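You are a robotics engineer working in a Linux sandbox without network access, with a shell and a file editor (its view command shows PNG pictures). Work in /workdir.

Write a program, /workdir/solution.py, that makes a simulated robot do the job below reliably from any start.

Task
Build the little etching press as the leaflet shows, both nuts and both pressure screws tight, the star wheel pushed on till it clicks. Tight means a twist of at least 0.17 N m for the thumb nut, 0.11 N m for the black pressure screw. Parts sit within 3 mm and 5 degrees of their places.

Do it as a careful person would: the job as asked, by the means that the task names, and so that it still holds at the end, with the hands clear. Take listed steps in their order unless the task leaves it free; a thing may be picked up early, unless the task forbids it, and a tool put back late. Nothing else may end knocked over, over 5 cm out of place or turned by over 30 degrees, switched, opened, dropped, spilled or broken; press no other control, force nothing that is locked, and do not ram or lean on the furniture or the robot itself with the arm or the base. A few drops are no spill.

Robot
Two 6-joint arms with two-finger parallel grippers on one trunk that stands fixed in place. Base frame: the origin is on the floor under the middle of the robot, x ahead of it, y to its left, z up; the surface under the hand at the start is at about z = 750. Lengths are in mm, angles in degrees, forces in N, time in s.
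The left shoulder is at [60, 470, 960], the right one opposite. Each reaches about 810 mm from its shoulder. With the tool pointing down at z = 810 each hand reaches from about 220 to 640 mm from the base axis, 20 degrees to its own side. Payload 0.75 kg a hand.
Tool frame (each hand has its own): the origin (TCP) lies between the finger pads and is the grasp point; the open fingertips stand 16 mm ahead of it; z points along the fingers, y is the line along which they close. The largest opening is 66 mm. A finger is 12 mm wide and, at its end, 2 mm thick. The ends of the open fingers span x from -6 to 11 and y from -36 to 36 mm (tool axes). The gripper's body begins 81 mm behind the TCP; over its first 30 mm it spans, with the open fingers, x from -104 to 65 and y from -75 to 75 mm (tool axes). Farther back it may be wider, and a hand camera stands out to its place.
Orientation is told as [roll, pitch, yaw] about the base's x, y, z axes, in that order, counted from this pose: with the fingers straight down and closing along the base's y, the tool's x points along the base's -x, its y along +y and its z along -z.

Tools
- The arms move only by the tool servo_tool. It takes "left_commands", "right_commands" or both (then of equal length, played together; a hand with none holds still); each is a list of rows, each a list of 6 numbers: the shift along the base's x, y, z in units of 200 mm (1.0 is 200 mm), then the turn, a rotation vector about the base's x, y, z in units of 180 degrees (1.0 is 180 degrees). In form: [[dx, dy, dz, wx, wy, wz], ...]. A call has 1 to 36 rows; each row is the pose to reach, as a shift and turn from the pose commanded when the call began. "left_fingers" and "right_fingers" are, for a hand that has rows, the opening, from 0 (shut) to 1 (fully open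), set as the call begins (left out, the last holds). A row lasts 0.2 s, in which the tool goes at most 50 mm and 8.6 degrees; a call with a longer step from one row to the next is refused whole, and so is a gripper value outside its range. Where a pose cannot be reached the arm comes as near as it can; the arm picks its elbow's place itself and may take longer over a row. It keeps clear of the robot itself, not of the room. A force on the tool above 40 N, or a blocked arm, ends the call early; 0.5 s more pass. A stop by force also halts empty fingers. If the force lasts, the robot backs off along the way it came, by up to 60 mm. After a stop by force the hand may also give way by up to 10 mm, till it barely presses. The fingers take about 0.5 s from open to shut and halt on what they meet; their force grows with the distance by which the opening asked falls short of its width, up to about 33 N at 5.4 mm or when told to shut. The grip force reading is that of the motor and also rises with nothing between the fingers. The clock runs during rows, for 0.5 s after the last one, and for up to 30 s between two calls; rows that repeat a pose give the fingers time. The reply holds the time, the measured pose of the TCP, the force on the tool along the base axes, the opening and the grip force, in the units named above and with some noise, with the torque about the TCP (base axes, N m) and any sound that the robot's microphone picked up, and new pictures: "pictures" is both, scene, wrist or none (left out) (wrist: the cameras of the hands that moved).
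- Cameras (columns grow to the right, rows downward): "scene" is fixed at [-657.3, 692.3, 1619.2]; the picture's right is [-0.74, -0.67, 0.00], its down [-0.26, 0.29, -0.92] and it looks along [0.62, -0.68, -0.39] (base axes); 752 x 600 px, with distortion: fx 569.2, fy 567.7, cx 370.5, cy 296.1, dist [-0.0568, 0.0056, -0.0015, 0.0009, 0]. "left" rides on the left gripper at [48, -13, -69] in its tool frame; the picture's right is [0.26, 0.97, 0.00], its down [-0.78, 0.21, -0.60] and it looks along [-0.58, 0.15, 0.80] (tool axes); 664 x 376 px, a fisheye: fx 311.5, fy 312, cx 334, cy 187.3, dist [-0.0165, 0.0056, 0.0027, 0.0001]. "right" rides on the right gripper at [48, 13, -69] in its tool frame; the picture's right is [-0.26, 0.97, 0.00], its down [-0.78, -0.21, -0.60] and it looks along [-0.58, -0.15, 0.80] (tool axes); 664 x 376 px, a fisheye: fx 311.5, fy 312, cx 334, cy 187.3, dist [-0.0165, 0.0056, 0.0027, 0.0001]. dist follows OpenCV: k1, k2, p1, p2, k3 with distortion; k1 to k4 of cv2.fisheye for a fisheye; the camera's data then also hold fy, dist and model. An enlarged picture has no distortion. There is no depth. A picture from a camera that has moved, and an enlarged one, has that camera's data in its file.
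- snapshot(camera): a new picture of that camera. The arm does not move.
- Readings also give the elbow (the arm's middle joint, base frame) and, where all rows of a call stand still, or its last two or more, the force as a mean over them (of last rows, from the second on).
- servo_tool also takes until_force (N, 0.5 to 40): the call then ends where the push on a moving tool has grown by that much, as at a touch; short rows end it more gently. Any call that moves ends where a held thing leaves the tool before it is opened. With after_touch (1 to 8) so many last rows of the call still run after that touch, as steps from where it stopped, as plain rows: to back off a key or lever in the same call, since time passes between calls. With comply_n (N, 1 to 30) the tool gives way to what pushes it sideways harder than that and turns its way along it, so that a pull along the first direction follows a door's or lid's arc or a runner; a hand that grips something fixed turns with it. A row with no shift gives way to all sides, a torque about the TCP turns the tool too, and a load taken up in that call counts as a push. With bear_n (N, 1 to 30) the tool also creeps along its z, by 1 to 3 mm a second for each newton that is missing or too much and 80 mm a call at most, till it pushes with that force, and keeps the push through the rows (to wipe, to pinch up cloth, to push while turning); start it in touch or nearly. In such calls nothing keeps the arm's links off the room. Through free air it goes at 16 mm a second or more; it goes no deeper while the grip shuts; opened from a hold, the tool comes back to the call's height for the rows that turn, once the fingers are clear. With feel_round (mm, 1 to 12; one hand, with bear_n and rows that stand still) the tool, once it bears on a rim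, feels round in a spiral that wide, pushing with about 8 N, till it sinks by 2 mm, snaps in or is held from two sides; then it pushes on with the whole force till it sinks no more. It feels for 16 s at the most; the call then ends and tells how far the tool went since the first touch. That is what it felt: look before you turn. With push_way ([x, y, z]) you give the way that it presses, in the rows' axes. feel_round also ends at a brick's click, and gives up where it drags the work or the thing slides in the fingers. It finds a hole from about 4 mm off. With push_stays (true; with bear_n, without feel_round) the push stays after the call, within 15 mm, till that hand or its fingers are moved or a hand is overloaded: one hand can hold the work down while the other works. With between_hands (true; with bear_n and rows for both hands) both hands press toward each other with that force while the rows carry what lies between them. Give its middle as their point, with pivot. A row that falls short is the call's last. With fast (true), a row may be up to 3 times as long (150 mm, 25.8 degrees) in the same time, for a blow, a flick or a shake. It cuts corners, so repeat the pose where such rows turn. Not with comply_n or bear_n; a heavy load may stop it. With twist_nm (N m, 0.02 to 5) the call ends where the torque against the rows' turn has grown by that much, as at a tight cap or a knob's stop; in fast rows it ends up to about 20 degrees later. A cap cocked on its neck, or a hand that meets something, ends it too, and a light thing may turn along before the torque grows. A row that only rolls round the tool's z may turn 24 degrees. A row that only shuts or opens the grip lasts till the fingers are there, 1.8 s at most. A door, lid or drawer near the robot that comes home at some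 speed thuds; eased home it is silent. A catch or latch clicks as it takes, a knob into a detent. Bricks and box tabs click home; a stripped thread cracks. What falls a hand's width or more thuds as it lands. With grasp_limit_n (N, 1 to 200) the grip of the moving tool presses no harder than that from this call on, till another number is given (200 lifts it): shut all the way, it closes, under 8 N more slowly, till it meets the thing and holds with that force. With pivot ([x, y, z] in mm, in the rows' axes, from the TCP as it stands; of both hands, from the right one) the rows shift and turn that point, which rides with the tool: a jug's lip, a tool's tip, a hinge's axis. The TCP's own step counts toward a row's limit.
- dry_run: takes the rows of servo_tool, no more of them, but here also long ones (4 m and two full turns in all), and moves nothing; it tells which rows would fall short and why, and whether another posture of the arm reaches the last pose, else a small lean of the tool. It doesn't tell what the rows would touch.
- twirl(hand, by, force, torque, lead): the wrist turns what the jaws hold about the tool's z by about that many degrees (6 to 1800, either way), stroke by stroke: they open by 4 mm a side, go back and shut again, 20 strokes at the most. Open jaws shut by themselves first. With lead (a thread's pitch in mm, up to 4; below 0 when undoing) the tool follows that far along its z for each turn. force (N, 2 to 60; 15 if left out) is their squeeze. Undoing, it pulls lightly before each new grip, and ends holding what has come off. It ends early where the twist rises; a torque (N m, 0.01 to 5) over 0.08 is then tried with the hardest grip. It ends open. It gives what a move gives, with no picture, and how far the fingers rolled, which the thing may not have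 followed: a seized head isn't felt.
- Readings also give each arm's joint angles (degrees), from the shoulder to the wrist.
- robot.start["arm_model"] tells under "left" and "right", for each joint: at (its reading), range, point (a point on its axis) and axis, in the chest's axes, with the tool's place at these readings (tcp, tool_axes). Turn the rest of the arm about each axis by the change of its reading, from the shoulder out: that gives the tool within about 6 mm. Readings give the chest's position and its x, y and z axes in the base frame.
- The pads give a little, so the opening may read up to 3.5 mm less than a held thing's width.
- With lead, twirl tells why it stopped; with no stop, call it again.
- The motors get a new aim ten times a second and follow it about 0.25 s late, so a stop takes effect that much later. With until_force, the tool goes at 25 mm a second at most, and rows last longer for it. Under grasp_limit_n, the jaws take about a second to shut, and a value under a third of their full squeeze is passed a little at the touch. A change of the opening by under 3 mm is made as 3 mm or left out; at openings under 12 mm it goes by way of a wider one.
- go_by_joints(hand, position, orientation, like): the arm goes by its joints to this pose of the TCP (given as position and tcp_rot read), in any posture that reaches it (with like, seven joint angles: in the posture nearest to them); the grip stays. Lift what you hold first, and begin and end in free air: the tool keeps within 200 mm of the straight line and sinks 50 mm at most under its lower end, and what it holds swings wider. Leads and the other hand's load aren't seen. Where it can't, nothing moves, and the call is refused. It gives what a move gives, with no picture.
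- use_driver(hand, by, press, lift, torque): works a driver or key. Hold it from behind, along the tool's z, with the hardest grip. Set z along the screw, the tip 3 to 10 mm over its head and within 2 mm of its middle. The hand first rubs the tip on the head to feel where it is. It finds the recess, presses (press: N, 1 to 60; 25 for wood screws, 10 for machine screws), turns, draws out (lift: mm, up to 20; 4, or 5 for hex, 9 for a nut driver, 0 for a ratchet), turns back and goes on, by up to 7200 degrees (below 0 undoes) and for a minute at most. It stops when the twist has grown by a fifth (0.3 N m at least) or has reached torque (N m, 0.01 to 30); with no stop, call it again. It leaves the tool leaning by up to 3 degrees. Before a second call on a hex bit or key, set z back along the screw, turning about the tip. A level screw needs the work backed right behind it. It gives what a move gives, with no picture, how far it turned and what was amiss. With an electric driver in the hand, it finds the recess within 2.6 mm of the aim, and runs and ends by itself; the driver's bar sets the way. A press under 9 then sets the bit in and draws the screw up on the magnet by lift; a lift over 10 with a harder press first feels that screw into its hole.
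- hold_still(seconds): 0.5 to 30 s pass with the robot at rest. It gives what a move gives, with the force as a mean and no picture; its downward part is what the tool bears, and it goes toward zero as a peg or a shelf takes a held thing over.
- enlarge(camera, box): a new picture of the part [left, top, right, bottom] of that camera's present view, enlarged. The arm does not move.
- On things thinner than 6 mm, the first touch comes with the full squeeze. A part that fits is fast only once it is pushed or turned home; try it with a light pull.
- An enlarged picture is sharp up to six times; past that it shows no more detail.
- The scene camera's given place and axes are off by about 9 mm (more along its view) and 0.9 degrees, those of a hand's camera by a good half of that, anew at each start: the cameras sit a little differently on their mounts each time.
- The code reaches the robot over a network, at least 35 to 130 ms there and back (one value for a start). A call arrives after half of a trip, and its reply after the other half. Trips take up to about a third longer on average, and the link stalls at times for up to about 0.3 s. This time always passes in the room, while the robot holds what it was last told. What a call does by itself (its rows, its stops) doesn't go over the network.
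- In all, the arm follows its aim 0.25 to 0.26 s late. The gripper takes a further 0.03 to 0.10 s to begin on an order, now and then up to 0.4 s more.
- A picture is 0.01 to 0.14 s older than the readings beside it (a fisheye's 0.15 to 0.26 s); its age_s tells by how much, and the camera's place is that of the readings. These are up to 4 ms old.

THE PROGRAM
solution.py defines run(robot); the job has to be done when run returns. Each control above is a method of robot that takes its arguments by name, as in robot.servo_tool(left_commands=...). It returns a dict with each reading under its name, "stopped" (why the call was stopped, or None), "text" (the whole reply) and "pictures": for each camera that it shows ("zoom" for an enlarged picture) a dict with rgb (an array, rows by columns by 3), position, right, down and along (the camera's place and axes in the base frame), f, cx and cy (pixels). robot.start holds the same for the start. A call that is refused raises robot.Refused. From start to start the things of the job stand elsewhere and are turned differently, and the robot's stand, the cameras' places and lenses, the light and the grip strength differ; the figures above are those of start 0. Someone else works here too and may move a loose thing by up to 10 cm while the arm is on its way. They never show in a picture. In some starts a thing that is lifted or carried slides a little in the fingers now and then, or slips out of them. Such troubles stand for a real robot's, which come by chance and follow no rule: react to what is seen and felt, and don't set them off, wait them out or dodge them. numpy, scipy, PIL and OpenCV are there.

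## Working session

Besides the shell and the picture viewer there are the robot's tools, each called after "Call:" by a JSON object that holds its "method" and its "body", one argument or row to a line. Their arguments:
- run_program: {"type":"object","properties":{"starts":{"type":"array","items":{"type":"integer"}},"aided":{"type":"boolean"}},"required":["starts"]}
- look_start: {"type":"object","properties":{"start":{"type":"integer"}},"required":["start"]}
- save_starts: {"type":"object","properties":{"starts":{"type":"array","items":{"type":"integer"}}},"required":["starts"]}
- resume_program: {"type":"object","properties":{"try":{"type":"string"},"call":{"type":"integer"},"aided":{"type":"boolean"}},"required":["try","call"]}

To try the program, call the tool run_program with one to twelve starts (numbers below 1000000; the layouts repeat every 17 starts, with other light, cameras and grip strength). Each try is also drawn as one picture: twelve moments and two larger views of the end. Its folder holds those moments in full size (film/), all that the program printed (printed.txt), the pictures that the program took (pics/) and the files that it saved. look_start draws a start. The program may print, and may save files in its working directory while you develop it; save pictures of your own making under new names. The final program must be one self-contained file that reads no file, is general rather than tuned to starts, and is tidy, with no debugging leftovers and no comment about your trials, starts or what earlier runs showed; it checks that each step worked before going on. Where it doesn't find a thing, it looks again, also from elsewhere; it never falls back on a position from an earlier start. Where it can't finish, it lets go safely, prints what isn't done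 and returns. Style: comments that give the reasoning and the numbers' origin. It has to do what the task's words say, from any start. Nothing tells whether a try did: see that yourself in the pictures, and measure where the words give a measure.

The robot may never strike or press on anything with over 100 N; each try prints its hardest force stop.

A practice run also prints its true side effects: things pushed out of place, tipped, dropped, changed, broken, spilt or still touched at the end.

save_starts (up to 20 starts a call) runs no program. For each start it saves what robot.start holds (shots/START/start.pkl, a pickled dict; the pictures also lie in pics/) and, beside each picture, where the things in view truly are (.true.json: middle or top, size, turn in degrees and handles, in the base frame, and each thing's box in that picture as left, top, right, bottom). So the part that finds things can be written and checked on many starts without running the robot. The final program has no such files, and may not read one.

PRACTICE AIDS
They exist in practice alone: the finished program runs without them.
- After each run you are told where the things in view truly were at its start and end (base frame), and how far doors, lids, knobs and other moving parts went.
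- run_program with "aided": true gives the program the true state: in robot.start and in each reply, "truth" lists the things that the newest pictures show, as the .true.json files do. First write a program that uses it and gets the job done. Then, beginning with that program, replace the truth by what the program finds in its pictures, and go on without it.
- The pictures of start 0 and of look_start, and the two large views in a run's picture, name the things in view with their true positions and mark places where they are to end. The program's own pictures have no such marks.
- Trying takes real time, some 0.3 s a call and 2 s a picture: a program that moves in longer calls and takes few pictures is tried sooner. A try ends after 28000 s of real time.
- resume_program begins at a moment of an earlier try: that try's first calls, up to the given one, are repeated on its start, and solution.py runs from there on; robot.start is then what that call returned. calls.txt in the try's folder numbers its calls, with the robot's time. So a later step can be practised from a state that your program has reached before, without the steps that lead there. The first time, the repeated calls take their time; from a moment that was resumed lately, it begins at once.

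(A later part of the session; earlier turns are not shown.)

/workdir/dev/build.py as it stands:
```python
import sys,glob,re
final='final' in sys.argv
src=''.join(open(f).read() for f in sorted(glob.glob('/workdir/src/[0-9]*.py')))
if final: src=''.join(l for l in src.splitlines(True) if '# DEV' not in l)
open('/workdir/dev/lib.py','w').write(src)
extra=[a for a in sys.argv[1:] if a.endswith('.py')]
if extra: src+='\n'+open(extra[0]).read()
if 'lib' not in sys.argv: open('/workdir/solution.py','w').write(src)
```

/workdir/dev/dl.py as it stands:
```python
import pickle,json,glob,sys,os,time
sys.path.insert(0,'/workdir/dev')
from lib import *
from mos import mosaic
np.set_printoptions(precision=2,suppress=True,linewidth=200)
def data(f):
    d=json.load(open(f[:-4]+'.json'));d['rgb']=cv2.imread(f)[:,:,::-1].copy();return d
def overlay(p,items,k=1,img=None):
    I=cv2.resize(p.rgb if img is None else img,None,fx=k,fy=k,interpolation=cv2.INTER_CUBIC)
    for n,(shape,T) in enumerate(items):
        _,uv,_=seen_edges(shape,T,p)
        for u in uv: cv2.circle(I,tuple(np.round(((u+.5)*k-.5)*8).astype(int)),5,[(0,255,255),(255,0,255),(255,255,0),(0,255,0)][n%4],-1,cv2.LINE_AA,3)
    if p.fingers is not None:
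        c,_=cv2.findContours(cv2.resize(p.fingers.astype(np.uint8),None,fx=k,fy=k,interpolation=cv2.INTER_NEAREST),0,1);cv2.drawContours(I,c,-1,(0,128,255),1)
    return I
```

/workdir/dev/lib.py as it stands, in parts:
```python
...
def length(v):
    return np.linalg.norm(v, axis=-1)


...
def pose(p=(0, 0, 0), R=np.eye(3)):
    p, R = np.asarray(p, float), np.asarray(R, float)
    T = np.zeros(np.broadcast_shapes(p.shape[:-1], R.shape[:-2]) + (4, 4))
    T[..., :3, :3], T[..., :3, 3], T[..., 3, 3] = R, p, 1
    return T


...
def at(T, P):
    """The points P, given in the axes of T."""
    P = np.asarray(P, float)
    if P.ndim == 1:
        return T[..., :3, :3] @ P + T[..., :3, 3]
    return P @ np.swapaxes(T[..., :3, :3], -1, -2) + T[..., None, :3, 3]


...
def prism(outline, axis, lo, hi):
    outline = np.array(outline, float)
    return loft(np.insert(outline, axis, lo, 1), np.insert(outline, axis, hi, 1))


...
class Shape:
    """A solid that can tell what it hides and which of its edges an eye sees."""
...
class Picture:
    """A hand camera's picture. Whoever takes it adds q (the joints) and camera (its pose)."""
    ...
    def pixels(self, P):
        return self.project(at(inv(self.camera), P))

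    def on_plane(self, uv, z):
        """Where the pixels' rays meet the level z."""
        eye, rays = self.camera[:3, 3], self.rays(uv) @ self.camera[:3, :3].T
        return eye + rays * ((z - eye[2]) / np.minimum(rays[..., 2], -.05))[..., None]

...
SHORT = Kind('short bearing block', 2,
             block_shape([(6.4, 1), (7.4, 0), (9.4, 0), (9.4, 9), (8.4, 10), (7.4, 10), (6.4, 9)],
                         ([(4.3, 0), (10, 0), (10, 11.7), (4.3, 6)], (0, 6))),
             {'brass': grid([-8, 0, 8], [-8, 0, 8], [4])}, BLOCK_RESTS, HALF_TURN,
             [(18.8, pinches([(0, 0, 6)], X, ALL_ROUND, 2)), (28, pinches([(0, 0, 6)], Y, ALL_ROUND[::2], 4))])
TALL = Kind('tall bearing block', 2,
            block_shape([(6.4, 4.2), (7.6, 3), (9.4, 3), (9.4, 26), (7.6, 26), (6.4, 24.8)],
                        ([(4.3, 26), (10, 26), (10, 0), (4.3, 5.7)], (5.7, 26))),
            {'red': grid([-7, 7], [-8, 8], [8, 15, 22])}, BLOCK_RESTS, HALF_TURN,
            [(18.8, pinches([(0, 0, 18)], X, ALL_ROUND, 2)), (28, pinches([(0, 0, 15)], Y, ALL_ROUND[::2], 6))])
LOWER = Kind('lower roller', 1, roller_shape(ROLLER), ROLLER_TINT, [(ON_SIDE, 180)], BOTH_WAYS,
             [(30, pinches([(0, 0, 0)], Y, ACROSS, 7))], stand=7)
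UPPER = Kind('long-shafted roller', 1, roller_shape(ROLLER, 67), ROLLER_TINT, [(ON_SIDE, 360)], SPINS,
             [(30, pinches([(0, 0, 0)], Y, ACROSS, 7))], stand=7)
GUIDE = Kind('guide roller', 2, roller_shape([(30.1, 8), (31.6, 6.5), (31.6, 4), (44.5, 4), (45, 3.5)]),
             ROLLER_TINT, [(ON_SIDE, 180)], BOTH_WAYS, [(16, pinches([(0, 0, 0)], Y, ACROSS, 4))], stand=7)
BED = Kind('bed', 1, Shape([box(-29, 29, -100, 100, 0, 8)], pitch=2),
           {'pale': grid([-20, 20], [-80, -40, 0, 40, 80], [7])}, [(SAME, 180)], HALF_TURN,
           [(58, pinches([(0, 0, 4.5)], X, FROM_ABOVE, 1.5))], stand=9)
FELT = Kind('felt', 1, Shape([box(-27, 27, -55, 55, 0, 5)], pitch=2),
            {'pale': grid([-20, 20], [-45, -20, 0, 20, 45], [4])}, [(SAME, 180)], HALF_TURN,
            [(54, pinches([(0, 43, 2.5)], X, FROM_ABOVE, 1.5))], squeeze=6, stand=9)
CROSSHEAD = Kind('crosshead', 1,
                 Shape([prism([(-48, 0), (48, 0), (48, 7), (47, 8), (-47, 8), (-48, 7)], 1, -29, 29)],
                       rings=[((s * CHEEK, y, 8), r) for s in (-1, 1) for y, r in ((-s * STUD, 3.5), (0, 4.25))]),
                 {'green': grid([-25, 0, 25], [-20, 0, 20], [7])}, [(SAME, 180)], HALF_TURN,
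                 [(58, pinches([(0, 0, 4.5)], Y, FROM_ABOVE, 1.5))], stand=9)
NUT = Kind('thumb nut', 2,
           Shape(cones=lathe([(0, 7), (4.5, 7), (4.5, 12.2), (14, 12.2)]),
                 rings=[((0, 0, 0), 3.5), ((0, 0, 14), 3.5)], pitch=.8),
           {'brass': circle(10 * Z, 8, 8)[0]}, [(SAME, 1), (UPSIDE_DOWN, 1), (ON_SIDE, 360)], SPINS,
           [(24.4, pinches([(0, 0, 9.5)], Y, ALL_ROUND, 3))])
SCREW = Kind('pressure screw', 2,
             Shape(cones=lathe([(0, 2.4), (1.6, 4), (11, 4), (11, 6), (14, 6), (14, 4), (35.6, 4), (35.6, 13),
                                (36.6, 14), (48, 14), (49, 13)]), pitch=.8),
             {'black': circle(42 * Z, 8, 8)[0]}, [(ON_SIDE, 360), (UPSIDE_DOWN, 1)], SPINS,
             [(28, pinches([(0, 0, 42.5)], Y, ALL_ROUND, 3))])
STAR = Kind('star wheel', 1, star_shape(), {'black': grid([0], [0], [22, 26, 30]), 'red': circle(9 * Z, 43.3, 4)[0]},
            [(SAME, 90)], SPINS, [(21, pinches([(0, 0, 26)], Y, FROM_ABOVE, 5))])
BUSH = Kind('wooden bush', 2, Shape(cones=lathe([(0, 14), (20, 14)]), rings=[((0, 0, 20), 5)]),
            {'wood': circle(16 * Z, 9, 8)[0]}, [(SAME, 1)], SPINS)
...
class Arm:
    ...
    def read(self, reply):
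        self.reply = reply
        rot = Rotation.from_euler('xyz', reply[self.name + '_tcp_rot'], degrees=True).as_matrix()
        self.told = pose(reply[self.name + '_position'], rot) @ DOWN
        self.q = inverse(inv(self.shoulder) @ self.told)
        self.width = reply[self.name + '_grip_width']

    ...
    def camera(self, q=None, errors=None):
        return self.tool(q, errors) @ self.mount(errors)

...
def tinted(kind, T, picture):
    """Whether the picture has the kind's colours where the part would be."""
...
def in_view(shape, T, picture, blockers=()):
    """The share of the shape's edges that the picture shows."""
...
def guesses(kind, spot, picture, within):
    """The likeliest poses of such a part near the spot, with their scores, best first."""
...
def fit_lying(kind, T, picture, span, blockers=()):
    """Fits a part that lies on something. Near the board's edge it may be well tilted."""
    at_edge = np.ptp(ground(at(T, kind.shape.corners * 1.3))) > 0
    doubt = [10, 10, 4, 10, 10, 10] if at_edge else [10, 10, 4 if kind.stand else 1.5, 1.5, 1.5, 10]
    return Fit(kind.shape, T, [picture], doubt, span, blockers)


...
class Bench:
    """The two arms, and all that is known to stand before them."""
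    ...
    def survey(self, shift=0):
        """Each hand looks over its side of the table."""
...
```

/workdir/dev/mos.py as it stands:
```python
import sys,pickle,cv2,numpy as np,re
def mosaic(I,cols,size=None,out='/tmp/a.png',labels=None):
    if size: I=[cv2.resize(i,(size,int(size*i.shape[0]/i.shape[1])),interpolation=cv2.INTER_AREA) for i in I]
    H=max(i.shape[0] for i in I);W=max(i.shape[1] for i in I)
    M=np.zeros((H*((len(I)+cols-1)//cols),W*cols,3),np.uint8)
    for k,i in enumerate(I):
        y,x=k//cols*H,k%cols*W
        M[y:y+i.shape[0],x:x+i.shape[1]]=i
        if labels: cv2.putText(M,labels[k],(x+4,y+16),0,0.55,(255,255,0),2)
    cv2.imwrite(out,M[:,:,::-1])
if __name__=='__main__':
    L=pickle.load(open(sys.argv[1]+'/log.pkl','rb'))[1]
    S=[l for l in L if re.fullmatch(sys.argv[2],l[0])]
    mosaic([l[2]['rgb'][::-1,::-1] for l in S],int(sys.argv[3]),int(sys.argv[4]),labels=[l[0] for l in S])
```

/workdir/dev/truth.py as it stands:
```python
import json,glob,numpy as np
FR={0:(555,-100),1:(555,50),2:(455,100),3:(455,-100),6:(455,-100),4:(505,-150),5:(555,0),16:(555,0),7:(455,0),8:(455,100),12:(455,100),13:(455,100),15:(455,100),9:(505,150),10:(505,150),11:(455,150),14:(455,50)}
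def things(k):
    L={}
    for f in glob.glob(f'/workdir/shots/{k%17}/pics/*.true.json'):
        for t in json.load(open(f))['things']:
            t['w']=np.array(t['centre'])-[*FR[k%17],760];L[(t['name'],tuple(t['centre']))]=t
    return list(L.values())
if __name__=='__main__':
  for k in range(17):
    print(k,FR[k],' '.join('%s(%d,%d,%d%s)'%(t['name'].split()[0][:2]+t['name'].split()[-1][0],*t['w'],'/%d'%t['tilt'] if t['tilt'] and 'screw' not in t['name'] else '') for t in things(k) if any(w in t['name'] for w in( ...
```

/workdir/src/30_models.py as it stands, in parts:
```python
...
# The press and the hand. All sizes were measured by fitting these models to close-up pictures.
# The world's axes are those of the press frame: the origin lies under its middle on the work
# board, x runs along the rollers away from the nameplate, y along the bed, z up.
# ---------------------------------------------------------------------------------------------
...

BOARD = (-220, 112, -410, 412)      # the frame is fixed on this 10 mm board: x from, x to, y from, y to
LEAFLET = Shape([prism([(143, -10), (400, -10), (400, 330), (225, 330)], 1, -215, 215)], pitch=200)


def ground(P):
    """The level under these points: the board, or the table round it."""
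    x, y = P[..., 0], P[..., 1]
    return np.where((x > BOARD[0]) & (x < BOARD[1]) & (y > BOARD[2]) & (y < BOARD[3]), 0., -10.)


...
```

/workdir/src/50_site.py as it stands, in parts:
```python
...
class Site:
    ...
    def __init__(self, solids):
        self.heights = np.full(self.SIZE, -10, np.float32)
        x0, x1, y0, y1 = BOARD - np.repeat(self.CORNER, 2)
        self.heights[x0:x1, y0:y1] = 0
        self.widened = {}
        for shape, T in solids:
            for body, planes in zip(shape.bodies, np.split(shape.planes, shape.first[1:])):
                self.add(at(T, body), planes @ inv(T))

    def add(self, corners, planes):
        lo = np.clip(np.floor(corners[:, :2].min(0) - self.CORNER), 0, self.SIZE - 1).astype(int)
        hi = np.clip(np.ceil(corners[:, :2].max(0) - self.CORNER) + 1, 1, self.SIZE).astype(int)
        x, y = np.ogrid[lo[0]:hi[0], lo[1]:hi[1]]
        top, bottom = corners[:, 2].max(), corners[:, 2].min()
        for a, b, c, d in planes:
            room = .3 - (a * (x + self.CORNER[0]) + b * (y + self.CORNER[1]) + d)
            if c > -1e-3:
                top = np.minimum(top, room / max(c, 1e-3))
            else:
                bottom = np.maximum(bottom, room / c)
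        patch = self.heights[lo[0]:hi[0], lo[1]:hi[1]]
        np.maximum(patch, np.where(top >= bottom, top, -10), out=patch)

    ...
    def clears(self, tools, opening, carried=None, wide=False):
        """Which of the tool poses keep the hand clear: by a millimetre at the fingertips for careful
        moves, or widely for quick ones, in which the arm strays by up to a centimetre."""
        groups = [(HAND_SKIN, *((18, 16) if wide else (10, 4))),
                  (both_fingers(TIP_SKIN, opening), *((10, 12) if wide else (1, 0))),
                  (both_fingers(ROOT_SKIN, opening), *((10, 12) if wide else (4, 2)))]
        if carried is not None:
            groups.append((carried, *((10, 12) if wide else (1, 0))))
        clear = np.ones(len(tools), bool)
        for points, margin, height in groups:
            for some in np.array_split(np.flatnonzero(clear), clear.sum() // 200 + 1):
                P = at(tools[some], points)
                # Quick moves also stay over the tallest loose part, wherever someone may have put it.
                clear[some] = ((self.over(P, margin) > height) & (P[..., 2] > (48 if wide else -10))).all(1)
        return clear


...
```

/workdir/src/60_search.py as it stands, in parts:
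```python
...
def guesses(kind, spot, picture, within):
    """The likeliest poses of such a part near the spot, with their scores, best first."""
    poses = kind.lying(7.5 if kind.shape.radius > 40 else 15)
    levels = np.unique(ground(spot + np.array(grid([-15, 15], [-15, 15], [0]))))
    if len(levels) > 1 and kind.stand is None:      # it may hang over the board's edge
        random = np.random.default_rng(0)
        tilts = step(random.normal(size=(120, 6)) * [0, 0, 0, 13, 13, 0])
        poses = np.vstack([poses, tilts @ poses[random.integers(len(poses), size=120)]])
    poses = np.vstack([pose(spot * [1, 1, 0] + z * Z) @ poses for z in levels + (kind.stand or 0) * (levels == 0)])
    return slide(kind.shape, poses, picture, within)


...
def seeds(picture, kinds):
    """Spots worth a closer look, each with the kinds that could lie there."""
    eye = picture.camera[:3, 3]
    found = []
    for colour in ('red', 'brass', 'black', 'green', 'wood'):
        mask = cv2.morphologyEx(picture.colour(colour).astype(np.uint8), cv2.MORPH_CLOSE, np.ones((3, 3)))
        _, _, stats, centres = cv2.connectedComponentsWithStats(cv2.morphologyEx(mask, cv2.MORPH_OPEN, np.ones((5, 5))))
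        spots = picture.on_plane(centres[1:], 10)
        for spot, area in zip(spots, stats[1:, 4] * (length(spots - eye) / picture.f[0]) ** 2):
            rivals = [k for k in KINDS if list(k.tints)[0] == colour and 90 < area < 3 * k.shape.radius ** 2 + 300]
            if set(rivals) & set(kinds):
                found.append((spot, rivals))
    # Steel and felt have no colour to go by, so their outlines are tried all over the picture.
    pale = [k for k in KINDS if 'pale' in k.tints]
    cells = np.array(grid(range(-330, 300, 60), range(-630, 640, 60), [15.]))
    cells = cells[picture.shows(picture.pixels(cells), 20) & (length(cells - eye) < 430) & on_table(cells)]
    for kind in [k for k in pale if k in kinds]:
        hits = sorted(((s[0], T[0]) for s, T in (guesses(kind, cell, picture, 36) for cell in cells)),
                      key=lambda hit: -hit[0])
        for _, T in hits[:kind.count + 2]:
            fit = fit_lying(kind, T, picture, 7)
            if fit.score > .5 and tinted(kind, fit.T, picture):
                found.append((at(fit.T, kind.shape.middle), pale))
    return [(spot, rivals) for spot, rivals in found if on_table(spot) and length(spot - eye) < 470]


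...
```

Call:
{"method": "run_program", "body": {
  "starts": [2,4,5,9,13,16]
}}

```text
start 2: the program ran to its end; ended at 167 s after 160 calls; force stops 0; side effects: none; picture: runs/015_start2/film.png
truly, at the start (base frame, mm): short bearing block middle [323.0, 189.0, 766.0], turned -3.0 degrees; tall bearing block middle [245.0, -200.0, 773.0], turned 62.0 degrees; guide roller middle [380.0, 390.0, 775.0], turned -90.0 degrees; short bearing block middle [294.0, 376.0, 766.0], turned 104.0 degrees; tall bearing block middle [265.0, 14.0, 773.0], turned 177.0 degrees; guide roller middle [380.0, 455.0, 775.0], turned -90.0 degrees; lower roller middle [385.0, 300.0, 782.0], turned -90.0 degrees; long-shafted roller middle [384.0, -100.0, 782.0], turned -90.0 degrees; little press bed middle [510.0, 380.0, 773.0], turned -90.0 degrees; felt pad middle [285.0, 100.0, 772.0], turned -90.0 degrees; crosshead middle [400.0, -195.0, 773.0], turned -90.0 degrees; thumb nut middle [250.0, -266.0, 767.0], turned -4.0 degrees; thumb nut middle [294.0, -56.0, 767.0], turned 1.0 degrees; black pressure screw middle [334.0, -253.0, 774.0], turned 146.0 degrees; black pressure screw middle [503.0, -316.0, 774.0], turned -135.0 degrees; little star wheel middle [583.0, -173.0, 771.0], turned 0.0 degrees
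truly, at the end (base frame, mm): short bearing block middle [323.0, 189.0, 766.0], turned -3.0 degrees; tall bearing block middle [245.0, -200.0, 773.0], turned 62.0 degrees; guide roller middle [380.0, 390.0, 775.0], turned -90.0 degrees; short bearing block middle [294.0, 376.0, 766.0], turned 104.0 degrees; tall bearing block middle [265.0, 14.0, 773.0], turned 177.0 degrees; guide roller middle [380.0, 455.0, 775.0], turned -90.0 degrees; lower roller middle [385.0, 300.0, 782.0], turned -90.0 degrees; long-shafted roller middle [384.0, -100.0, 782.0], turned -90.0 degrees; little press bed middle [510.0, 380.0, 773.0], turned -90.0 degrees; felt pad middle [285.0, 100.0, 772.0], turned -90.0 degrees; crosshead middle [400.0, -195.0, 773.0], turned -90.0 degrees; thumb nut middle [250.0, -266.0, 767.0], turned -4.0 degrees; thumb nut middle [294.0, -56.0, 767.0], turned 1.0 degrees; black pressure screw middle [334.0, -253.0, 774.0], turned 146.0 degrees; black pressure screw middle [503.0, -316.0, 774.0], turned -135.0 degrees; little star wheel middle [583.0, -173.0, 771.0], turned 0.0 degrees

start 4: the program ran to its end; ended at 202 s after 176 calls; force stops 0; side effects: none; picture: runs/015_start4/film.png
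truly, at the start (base frame, mm): short bearing block middle [316.0, -9.0, 766.0], turned 178.0 degrees; tall bearing block middle [307.0, -431.0, 773.0], turned 57.0 degrees; guide roller middle [430.0, 140.0, 775.0], turned -90.0 degrees; short bearing block middle [418.0, 288.0, 756.0], turned 82.0 degrees; tall bearing block middle [404.0, -174.0, 773.0], turned 118.0 degrees; guide roller middle [430.0, 205.0, 775.0], turned -90.0 degrees; lower roller middle [435.0, 50.0, 782.0], turned -90.0 degrees; long-shafted roller middle [435.0, -350.0, 782.0], turned -90.0 degrees; little press bed middle [560.0, 130.0, 773.0], turned -90.0 degrees; felt pad middle [335.0, -150.0, 772.0], turned -90.0 degrees; crosshead middle [450.0, -445.0, 773.0], turned -90.0 degrees; thumb nut middle [383.0, -278.0, 767.0], turned 75.0 degrees; thumb nut middle [306.0, -507.0, 767.0], turned -109.0 degrees; black pressure screw middle [277.0, -574.0, 764.0], turned -144.0 degrees; black pressure screw middle [482.0, -561.0, 766.0], turned -158.0 degrees; little star wheel middle [562.0, -395.0, 778.0], turned -90.0 degrees
truly, at the end (base frame, mm): short bearing block middle [316.0, -9.0, 766.0], turned 178.0 degrees; tall bearing block middle [307.0, -431.0, 773.0], turned 57.0 degrees; guide roller middle [430.0, 140.0, 775.0], turned -90.0 degrees; short bearing block middle [418.0, 288.0, 756.0], turned 82.0 degrees; tall bearing block middle [404.0, -174.0, 773.0], turned 118.0 degrees; guide roller middle [430.0, 205.0, 775.0], turned -90.0 degrees; lower roller middle [435.0, 50.0, 782.0], turned -90.0 degrees; long-shafted roller middle [435.0, -350.0, 782.0], turned -90.0 degrees; little press bed middle [560.0, 130.0, 773.0], turned -90.0 degrees; felt pad middle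 [335.0, -150.0, 772.0], turned -90.0 degrees; crosshead middle [450.0, -445.0, 773.0], turned -90.0 degrees; thumb nut middle [383.0, -278.0, 767.0], turned 75.0 degrees; thumb nut middle [306.0, -507.0, 767.0], turned -109.0 degrees; black pressure screw middle [277.0, -574.0, 764.0], turned -144.0 degrees; black pressure screw middle [482.0, -561.0, 766.0], turned -158.0 degrees; little star wheel middle [562.0, -395.0, 778.0], turned -90.0 degrees

start 5: the program ran to its end; ended at 162 s after 159 calls; force stops 0; side effects: none; picture: runs/015_start5/film.png
truly, at the start (base frame, mm): short bearing block middle [343.0, 143.0, 766.0], turned -9.0 degrees; tall bearing block middle [365.0, -444.0, 759.0], turned 39.0 degrees; guide roller middle [480.0, 290.0, 775.0], turned -90.0 degrees; short bearing block middle [371.0, 341.0, 766.0], turned -78.0 degrees; tall bearing block middle [469.0, -155.0, 773.0], turned 23.0 degrees; guide roller middle [480.0, 355.0, 775.0], turned -90.0 degrees; lower roller middle [485.0, 200.0, 782.0], turned -90.0 degrees; long-shafted roller middle [484.0, -200.0, 782.0], turned -90.0 degrees; little press bed middle [610.0, 280.0, 773.0], turned -90.0 degrees; felt pad middle [385.0, 0.0, 772.0], turned -90.0 degrees; crosshead middle [500.0, -295.0, 773.0], turned -90.0 degrees; thumb nut middle [458.0, -397.0, 767.0], turned 167.0 degrees; thumb nut middle [441.0, -110.0, 767.0], turned 156.0 degrees; black pressure screw middle [625.0, -423.0, 774.0], turned -124.0 degrees; black pressure screw middle [575.0, -150.0, 774.0], turned -91.0 degrees; little star wheel middle [632.0, -332.0, 778.0], turned -178.0 degrees
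truly, at the end (base frame, mm): short bearing block middle [343.0, 143.0, 766.0], turned -9.0 degrees; tall bearing block middle [365.0, -444.0, 759.0], turned 39.0 degrees; guide roller middle [480.0, 290.0, 775.0], turned -90.0 degrees; short bearing block middle [371.0, 341.0, 766.0], turned -78.0 degrees; tall bearing block middle [469.0, -155.0, 773.0], turned 23.0 degrees; guide roller middle [480.0, 355.0, 775.0], turned -90.0 degrees; lower roller middle [485.0, 200.0, 782.0], turned -90.0 degrees; long-shafted roller middle [484.0, -200.0, 782.0], turned -90.0 degrees; little press bed middle [610.0, 280.0, 773.0], turned -90.0 degrees; felt pad middle [385.0, 0.0, 772.0], turned -90.0 degrees; crosshead middle [500.0, -295.0, 773.0], turned -90.0 degrees; thumb nut middle [458.0, -397.0, 767.0], turned 167.0 degrees; thumb nut middle [441.0, -110.0, 767.0], turned 156.0 degrees; black pressure screw middle [625.0, -423.0, 774.0], turned -124.0 degrees; black pressure screw middle [575.0, -150.0, 774.0], turned -91.0 degrees; little star wheel middle [632.0, -332.0, 778.0], turned -178.0 degrees

start 9: the program ran to its end; ended at 166 s after 162 calls; force stops 0; side effects: none; picture: runs/015_start9/film.png
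truly, at the start (base frame, mm): short bearing block middle [414.0, 277.0, 766.0], turned 147.0 degrees; tall bearing block middle [327.0, 32.0, 773.0], turned -133.0 degrees; guide roller middle [430.0, 440.0, 775.0], turned -90.0 degrees; short bearing block middle [468.0, 542.0, 766.0], turned -141.0 degrees; tall bearing block middle [287.0, 232.0, 772.0], turned -179.0 degrees; guide roller middle [430.0, 505.0, 775.0], turned -90.0 degrees; lower roller middle [435.0, 350.0, 782.0], turned -90.0 degrees; long-shafted roller middle [434.0, -50.0, 782.0], turned -90.0 degrees; little press bed middle [560.0, 430.0, 773.0], turned -90.0 degrees; felt pad middle [335.0, 150.0, 772.0], turned -90.0 degrees; crosshead middle [450.0, -145.0, 773.0], turned -90.0 degrees; thumb nut middle [385.0, 48.0, 767.0], turned -178.0 degrees; thumb nut middle [329.0, -282.0, 762.0], turned 178.0 degrees; black pressure screw middle [315.0, -155.0, 774.0], turned -71.0 degrees; black pressure screw middle [710.0, -212.0, 760.0], turned -72.0 degrees; little star wheel middle [562.0, -95.0, 778.0], turned -90.0 degrees
truly, at the end (base frame, mm): short bearing block middle [414.0, 277.0, 766.0], turned 147.0 degrees; tall bearing block middle [327.0, 32.0, 773.0], turned -133.0 degrees; guide roller middle [430.0, 440.0, 775.0], turned -90.0 degrees; short bearing block middle [468.0, 542.0, 766.0], turned -141.0 degrees; tall bearing block middle [287.0, 232.0, 772.0], turned -179.0 degrees; guide roller middle [430.0, 505.0, 775.0], turned -90.0 degrees; lower roller middle [435.0, 350.0, 782.0], turned -90.0 degrees; long-shafted roller middle [434.0, -50.0, 782.0], turned -90.0 degrees; little press bed middle [560.0, 430.0, 773.0], turned -90.0 degrees; felt pad middle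 [335.0, 150.0, 772.0], turned -90.0 degrees; crosshead middle [450.0, -145.0, 773.0], turned -90.0 degrees; thumb nut middle [385.0, 48.0, 767.0], turned -178.0 degrees; thumb nut middle [329.0, -282.0, 762.0], turned 178.0 degrees; black pressure screw middle [315.0, -155.0, 774.0], turned -71.0 degrees; black pressure screw middle [710.0, -212.0, 760.0], turned -72.0 degrees; little star wheel middle [562.0, -95.0, 778.0], turned -90.0 degrees

start 13: the program ran to its end; ended at 174 s after 160 calls; force stops 0; side effects: none; picture: runs/015_start13/film.png
truly, at the start (base frame, mm): short bearing block middle [356.0, 99.0, 766.0], turned -47.0 degrees; tall bearing block middle [355.0, -355.0, 759.0], turned -164.0 degrees; guide roller middle [380.0, 390.0, 775.0], turned -90.0 degrees; short bearing block middle [249.0, 331.0, 766.0], turned 11.0 degrees; tall bearing block middle [325.0, -216.0, 773.0], turned -71.0 degrees; guide roller middle [380.0, 455.0, 775.0], turned -90.0 degrees; lower roller middle [385.0, 300.0, 782.0], turned -90.0 degrees; long-shafted roller middle [385.0, -100.0, 782.0], turned -90.0 degrees; little press bed middle [510.0, 380.0, 773.0], turned -90.0 degrees; felt pad middle [285.0, 100.0, 772.0], turned -90.0 degrees; crosshead middle [400.0, -195.0, 773.0], turned -90.0 degrees; thumb nut middle [270.0, -239.0, 767.0], turned 82.0 degrees; thumb nut middle [276.0, -330.0, 759.0], turned 136.0 degrees; black pressure screw middle [301.0, -143.0, 774.0], turned -69.0 degrees; black pressure screw middle [506.0, -243.0, 774.0], turned 0.0 degrees; little star wheel middle [512.0, -145.0, 778.0], turned -90.0 degrees
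truly, at the end (base frame, mm): short bearing block middle [356.0, 99.0, 766.0], turned -47.0 degrees; tall bearing block middle [355.0, -355.0, 759.0], turned -164.0 degrees; guide roller middle [380.0, 390.0, 775.0], turned -90.0 degrees; short bearing block middle [249.0, 331.0, 766.0], turned 11.0 degrees; tall bearing block middle [325.0, -216.0, 773.0], turned -71.0 degrees; guide roller middle [380.0, 455.0, 775.0], turned -90.0 degrees; lower roller middle [385.0, 300.0, 782.0], turned -90.0 degrees; long-shafted roller middle [385.0, -100.0, 782.0], turned -90.0 degrees; little press bed middle [510.0, 380.0, 773.0], turned -90.0 degrees; felt pad middle [285.0, 100.0, 772.0], turned -90.0 degrees; crosshead middle [400.0, -195.0, 773.0], turned -90.0 degrees; thumb nut middle [270.0, -239.0, 767.0], turned 82.0 degrees; thumb nut middle [276.0, -330.0, 759.0], turned 136.0 degrees; black pressure screw middle [301.0, -143.0, 774.0], turned -69.0 degrees; black pressure screw middle [506.0, -243.0, 774.0], turned 0.0 degrees; little star wheel middle [512.0, -145.0, 778.0], turned -90.0 degrees

start 16: the program ran to its end; ended at 171 s after 160 calls; force stops 0; side effects: none; picture: runs/015_start16/film.png
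truly, at the start (base frame, mm): short bearing block middle [346.0, 129.0, 766.0], turned 123.0 degrees; tall bearing block middle [428.0, -400.0, 773.0], turned -147.0 degrees; guide roller middle [480.0, 290.0, 775.0], turned -90.0 degrees; short bearing block middle [361.0, 351.0, 766.0], turned -115.0 degrees; tall bearing block middle [347.0, -415.0, 772.0], turned 87.0 degrees; guide roller middle [480.0, 355.0, 775.0], turned -90.0 degrees; lower roller middle [485.0, 200.0, 782.0], turned -90.0 degrees; long-shafted roller middle [484.0, -200.0, 782.0], turned -90.0 degrees; little press bed middle [610.0, 280.0, 773.0], turned -90.0 degrees; felt pad middle [385.0, 0.0, 772.0], turned -90.0 degrees; crosshead middle [500.0, -295.0, 773.0], turned -90.0 degrees; thumb nut middle [374.0, -272.0, 767.0], turned -117.0 degrees; thumb nut middle [613.0, -430.0, 759.0], turned 102.0 degrees; black pressure screw middle [345.0, -316.0, 774.0], turned 83.0 degrees; black pressure screw middle [576.0, -362.0, 774.0], turned 32.0 degrees; little star wheel middle [666.0, -335.0, 778.0], turned 89.0 degrees
truly, at the end (base frame, mm): short bearing block middle [346.0, 129.0, 766.0], turned 123.0 degrees; tall bearing block middle [428.0, -400.0, 773.0], turned -147.0 degrees; guide roller middle [480.0, 290.0, 775.0], turned -90.0 degrees; short bearing block middle [361.0, 351.0, 766.0], turned -115.0 degrees; tall bearing block middle [347.0, -415.0, 772.0], turned 87.0 degrees; guide roller middle [480.0, 355.0, 775.0], turned -90.0 degrees; lower roller middle [485.0, 200.0, 782.0], turned -90.0 degrees; long-shafted roller middle [484.0, -200.0, 782.0], turned -90.0 degrees; little press bed middle [610.0, 280.0, 773.0], turned -90.0 degrees; felt pad middle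 [385.0, 0.0, 772.0], turned -90.0 degrees; crosshead middle [500.0, -295.0, 773.0], turned -90.0 degrees; thumb nut middle [374.0, -272.0, 767.0], turned -117.0 degrees; thumb nut middle [613.0, -430.0, 759.0], turned 102.0 degrees; black pressure screw middle [345.0, -316.0, 774.0], turned 83.0 degrees; black pressure screw middle [576.0, -362.0, 774.0], turned 32.0 degrees; little star wheel middle [666.0, -335.0, 778.0], turned 89.0 degrees
```

```bash
cd /workdir/dev; grep -h -e 'left\|right\|no way\|dry' ../runs/015*/notes.txt | cut -c1-170 | head -20; cat >> dl.py <<'E'
def unpic(v):
    p=Picture.__new__(Picture);p.__dict__.update(v);p.kept={}
    if p.rgb.ndim<3:
        p.rgb=cv2.imdecode(p.rgb,1);p.fingers=np.unpackbits(p.fingers)[:p.size.prod()].reshape(p.size[::-1])>0
    return p
def load(k,run='015'):
    start,cal,out=pickle.load(open(f'/workdir/runs/{run}_start{k}/survey.pkl','rb'))
    class R: pass
    R.start=start;b=Bench(R)
    for a in b.arms: a.told_foot,a.errors=cal[a.name]
    return b,out
NAMES={'short bearing block':SHORT,'tall bearing block':TALL,'guide roller':GUIDE,'lower roller':LOWER,'long-shafted roller':UPPER,'little press bed':BED,'felt pad':FELT,'crosshead':CROSSHEAD,'thumb nut':NUT,'black pressure screw':SCREW,'little star wheel':STAR}
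E
python - <<'E'
from dl import *
I=[]
for k in (2,4,5,9,13,16):
    b,out=load(k)
    for j in (3,10):
        I.append(unpic(out[j][1]).rgb)
mosaic(I,3,560)
E
```

```text
4| right 52.2 9 [  7.     5.21 -10.31   0.2    0.21  -0.28  -0.    -0.1   -0.12   0.62   1.16  -0.69   1.61  -1.01  -4.12  -0.33  -0.07  -0.1 ]
7| left 115.6 9 [ 14.92 -15.28  -9.68  -0.25  -0.18   0.17   0.     0.18   0.09  -0.5    2.25  -0.24   3.95  -1.44   9.4    0.65   0.32   0.18]
3| right 58.9 9 [ 16.23  -4.17 -10.37   0.43  -0.48  -0.64  -0.     0.68  -0.26   2.     1.31  -3.01   3.58  -3.9   -6.54  -0.37  -0.22  -0.3 ]
6| left 114.5 9 [  8.11   4.71 -10.94  -0.31   0.03   0.96   0.     0.09  -0.19  -2.68  -0.34   0.29   5.33   0.89  -4.37   0.29   0.19   0.06]
3| right 53.1 9 [-16.22  -1.41  -9.96   0.02   0.13   0.72   0.    -0.13   0.02  -2.1   -0.4    0.2    1.     1.84   3.74  -0.6    0.18   0.13]
6| left 113.9 9 [  3.77  -1.11 -10.62  -0.26   0.24   0.9    0.    -0.16  -0.21  -2.55   1.31   2.44   1.84   3.95   4.82  -0.01   0.03   0.06]
3| right 67.2 9 [-3.11  7.5  -8.82 -0.14  0.04  0.84  0.    0.08 -0.07 -2.62 -0.62  3.2   1.03  0.77 -1.91 -0.05  0.17  0.2 ]
7| left 139.7 9 [-14.29 -12.65 -11.22   0.04   0.93  -1.44  -0.    -0.32  -0.82   4.58   1.4   -2.1    3.17  -3.15   4.06   0.02   0.21   0.05]
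3| right 54.6 9 [-16.05 -21.    -8.32   0.12  -0.4    0.17   0.     0.66  -0.14  -0.48  -2.28  -2.94  -0.53  -0.7    7.1    0.05  -0.18  -0.21]
6| left 103.7 9 [13.99 17.73 -9.87 -0.35 -0.11  1.39  0.   -0.03  0.22 -4.08 -0.54 -0.5  -9.81 -6.36  2.57 -0.03 -0.39 -0.15]
4| right 47.1 9 [  6.85 -12.72  -9.83   0.29   0.41  -0.53  -0.    -0.09  -0.47   1.69  -0.89  -1.11  -0.92   2.76  -6.03  -0.2   -0.    -0.02]
7| left 107.6 9 [ 2.12 -7.16 -9.8  -0.04 -0.24 -0.14 -0.    0.32 -0.05  0.7   0.05 -0.46  4.1  -4.59 -3.56 -0.28 -0.15 -0.19]
```

View /tmp/a.png

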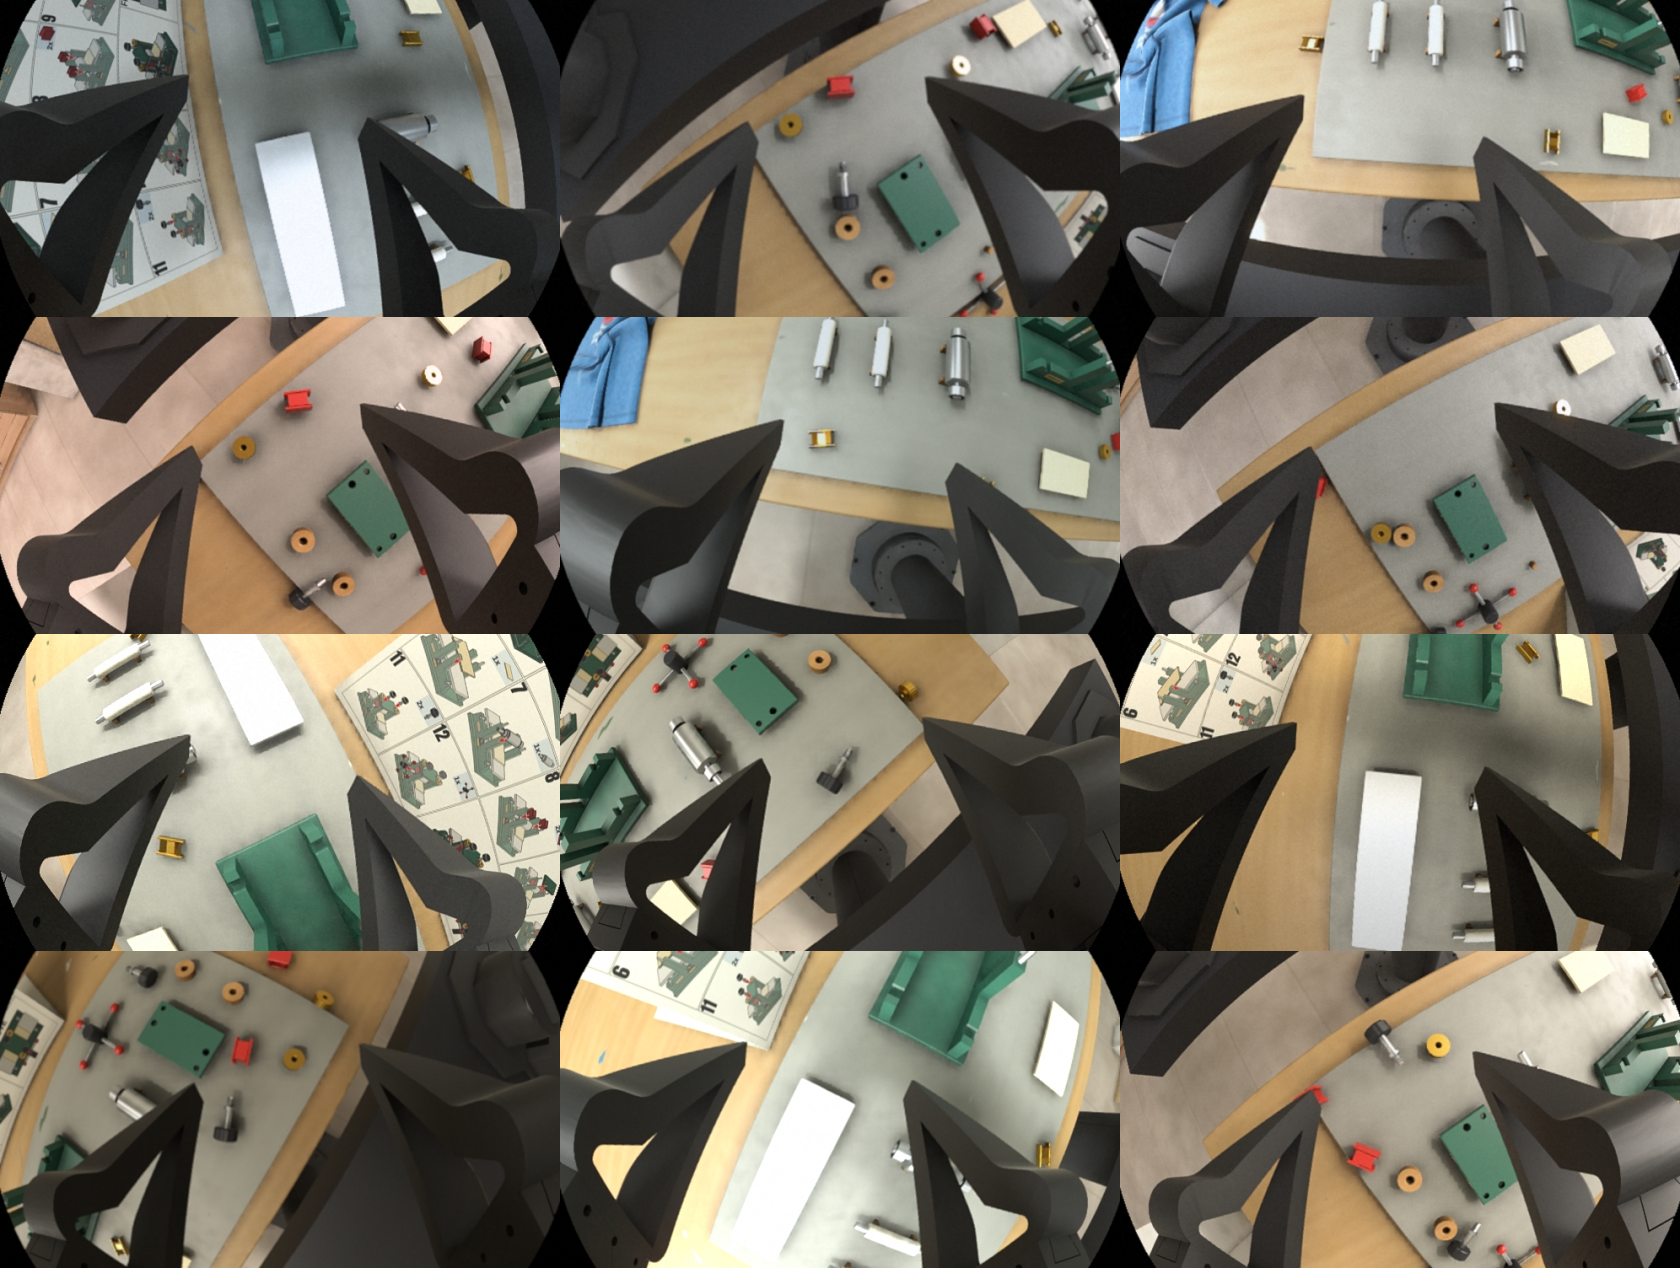

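```bash
cd /workdir/dev; cat > s2.py <<'E'
from dl import *
import lib
lib.note=lambda *a:0
from collections import defaultdict
G=[[UPPER,LOWER,GUIDE,BED,FELT],[CROSSHEAD],[STAR,SCREW],[TALL],[NUT,SHORT,BUSH]]
rng=np.random.default_rng(0);res=defaultdict(list);bad=[]
for k in map(int,sys.argv[1:]):
    b,out=load(k)
    for h,pv,zs in out:
        for t,zv in zs:
            z=unpic(zv);K=NAMES[t['name']];spot=t['w']+rng.normal(size=3)*[4,4,0];R={}
            for kind in [g for g in G if K in g][0]:
                scores,poses=guesses(kind,spot,z,16+kind.shape.radius/4)
                fs=[fit_lying(kind,T,z,4) for T in poses[:4]]
                R[kind]=max(fs,key=lambda f:f.evidence)
            f=R.pop(K);o=max(R.items(),key=lambda r:r[1].evidence) if R else None
            err=at(f.T,K.shape.middle)-t['w'];v=in_view(K.shape,f.T,z)
            if v<.9: continue
            res[K.name].append((f.score,f.evidence,o[1].score if o else 0,o[1].evidence/f.evidence if o else 0,length(err[:2]),err[2],tinted(K,f.T,z)))
            if f.score<.5 or length(err)>5 and K not in(UPPER,) or (o and o[1].evidence>.9*f.evidence) or not tinted(K,f.T,z):
                bad.append((overlay(z,[(K.shape,f.T)]),'%d %.2f %d %s %d %d'%(k,f.score,f.evidence,o and o[0].name[:4],o[1].evidence if o else 0,tinted(K,f.T,z))))
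for n,r in res.items():
    r=np.array(r,float);print('%-20s'%n,len(r),'min',r.min(0),'med',np.median(r,0),'max',r.max(0))
print(len(bad));bad=bad[::len(bad)//30+1];mosaic([b[0] for b in bad],6,280,labels=[b[1] for b in bad])
E
time python s2.py 2 4 5 9 13 16
```

```text
tall bearing block   34 min [  0.67 136.86   0.     0.     0.11  -6.39   1.  ] med [  0.84 221.97   0.     0.     0.53  -4.48   1.  ] max [  0.95 289.73   0.     0.     2.89  -2.85   1.  ]
short bearing block  42 min [ 0.43 66.4   0.31  0.01  0.07 -6.8   0.  ] med [  0.85 247.64   0.41   0.07   0.41  -4.08   1.  ] max [  0.92 340.45   0.69   0.26  16.26   8.61   1.  ]
felt                 19 min [  0.72 211.35   0.22  -0.09   0.06  -9.6    1.  ] med [  0.88 291.88   0.41   0.33   1.18  -6.15   1.  ] max [  0.98 334.85   0.63   0.6    7.6   -0.08   1.  ]
guide roller         31 min [ 0.38 26.22  0.21 -0.3   0.22 -5.83  1.  ] med [  0.78 170.15   0.32   0.09   0.52  -4.53   1.  ] max [  0.84 197.75   0.78   1.6   15.61  -1.62   1.  ]
lower roller         20 min [  0.69 235.69   0.63   0.91   0.06  -5.91   1.  ] med [  0.75 277.52   0.68   0.94   0.31  -5.04   1.  ] max [  0.83 321.71   0.76   0.97   1.45  -3.98   1.  ]
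bed                  9 min [  0.78 294.8    0.43   0.18   0.21 -12.57   1.  ] med [  0.88 356.92   0.67   0.41   0.96  -7.81   1.  ] max [  0.95 466.59   0.86   0.56  10.03   1.12   1.  ]
thumb nut            40 min [ 0.35  8.97  0.19 -1.02  0.24 -3.34  0.  ] med [ 0.79 76.32  0.29 -0.03  2.25 -0.74  1.  ] max [ 0.88 91.89  0.7   4.21 25.69  3.6   1.  ]
star wheel           13 min [  0.66 194.51   0.21  -0.16   0.18  -6.65   0.  ] med [  0.73 232.69   0.3    0.     0.67  -5.33   1.  ] max [  0.81 288.4    0.48   0.27   1.63  -4.88   1.  ]
long-shafted roller  13 min [  0.68 244.18   0.67   0.88   0.17  -5.77   1.  ] med [  0.75 294.96   0.75   0.91   0.63  -5.36   1.  ] max [  0.79 328.27   0.77   0.95   1.23  -4.55   1.  ]
crosshead            15 min [  0.68 256.03   0.     0.     0.22  -7.81   0.  ] med [  0.75 280.39   0.     0.     0.74  -5.39   1.  ] max [  0.84 354.84   0.     0.     1.61  -3.41   1.  ]
pressure screw       29 min [  0.3   -1.01   0.11 -10.18   0.22 -11.81   0.  ] med [ 0.55 95.37  0.18 -0.61  1.37 -6.53  1.  ] max [  0.73 183.1    0.29  37.84  13.25   9.62   1.  ]
151
real	1m34.680s
user	1m31.886s
sys	0m0.675s
```

```bash
cd /workdir; python - <<'E'
s=open('src/30_models.py').read()
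s=s.replace('''BOARD = (-220, 112, -410, 412)      # the frame is fixed on this 10 mm board: x from, x to, y from, y to
LEAFLET = Shape([prism([(143, -10), (400, -10), (400, 330), (225, 330)], 1, -215, 215)], pitch=200)
''','''BOARD = (-220, 112, -410, 412)      # the frame is fixed on this board: x from, x to, y from, y to
BOARD_TOP, TABLE_TOP = -5., -15.    # the frame stands on a 5 mm pad, and the board is 10 mm thick
LEAFLET = Shape([prism([(143, -15), (400, -15), (400, 330), (225, 330)], 1, -215, 215)], pitch=200)
''').replace("(y < BOARD[3]), 0., -10.)","(y < BOARD[3]), BOARD_TOP, TABLE_TOP)")
s=s.replace('''the origin lies under its middle on the work
# board, x runs''','''the origin lies in the middle of its
# underside, x runs''')
open('src/30_models.py','w').write(s)
s=open('src/50_site.py').read()
s=s.replace("np.full(self.SIZE, -10, np.float32)","np.full(self.SIZE, TABLE_TOP, np.float32)").replace("self.heights[x0:x1, y0:y1] = 0","self.heights[x0:x1, y0:y1] = BOARD_TOP").replace("top, -10), out=patch)","top, TABLE_TOP), out=patch)").replace("(48 if wide else -10)","(44 if wide else TABLE_TOP)")
open('src/50_site.py','w').write(s)
s=open('src/60_search.py').read()
s=s.replace("(levels == 0)","(levels == BOARD_TOP)").replace("on_plane(centres[1:], 10)","on_plane(centres[1:], 5)").replace("[15.]))","[10.]))")
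open('src/60_search.py','w').write(s)
E
cd dev; sed -i 's/,760\]/,765]/' truth.py; python build.py lib; python - <<'E'
from dl import *
I=[]
for k in (2,5,9,13,16):
    b,out=load(k);n=0
    for h,pv,zs in out:
        for t,zv in zs:
            K=NAMES[t['name']]
            if K in(NUT,SCREW):
                z=unpic(zv);w=t['w']-5*Z
                if in_view(K.shape,pose(w-K.shape.middle),z)<.9: continue
                scores,poses=guesses(K,w,z,16)
                f=max([fit_lying(K,T,z,4) for T in poses[:4]],key=lambda f:f.evidence)
                uv=z.pixels(w).astype(int);r=int(34*z.f[0]/length(w-z.camera[:3,3]));im=overlay(z,[(K.shape,f.T)])
                c=cv2.getRectSubPix(im,(2*r,2*r),tuple(uv.astype(float)))
                I.append((K is NUT,cv2.resize(c,(280,280)),'%d %.2f %.1f %.1f'%(k,f.score,length((at(f.T,K.shape.middle)-w)[:2]),(at(f.T,K.shape.middle)-w)[2])))
I=[i for i in I if i[0]][::3][:12]+[i for i in I if not i[0]][::2][:12]
mosaic([i[1] for i in I],6,labels=[i[2] for i in I])
E
```

```text
(no output)
```

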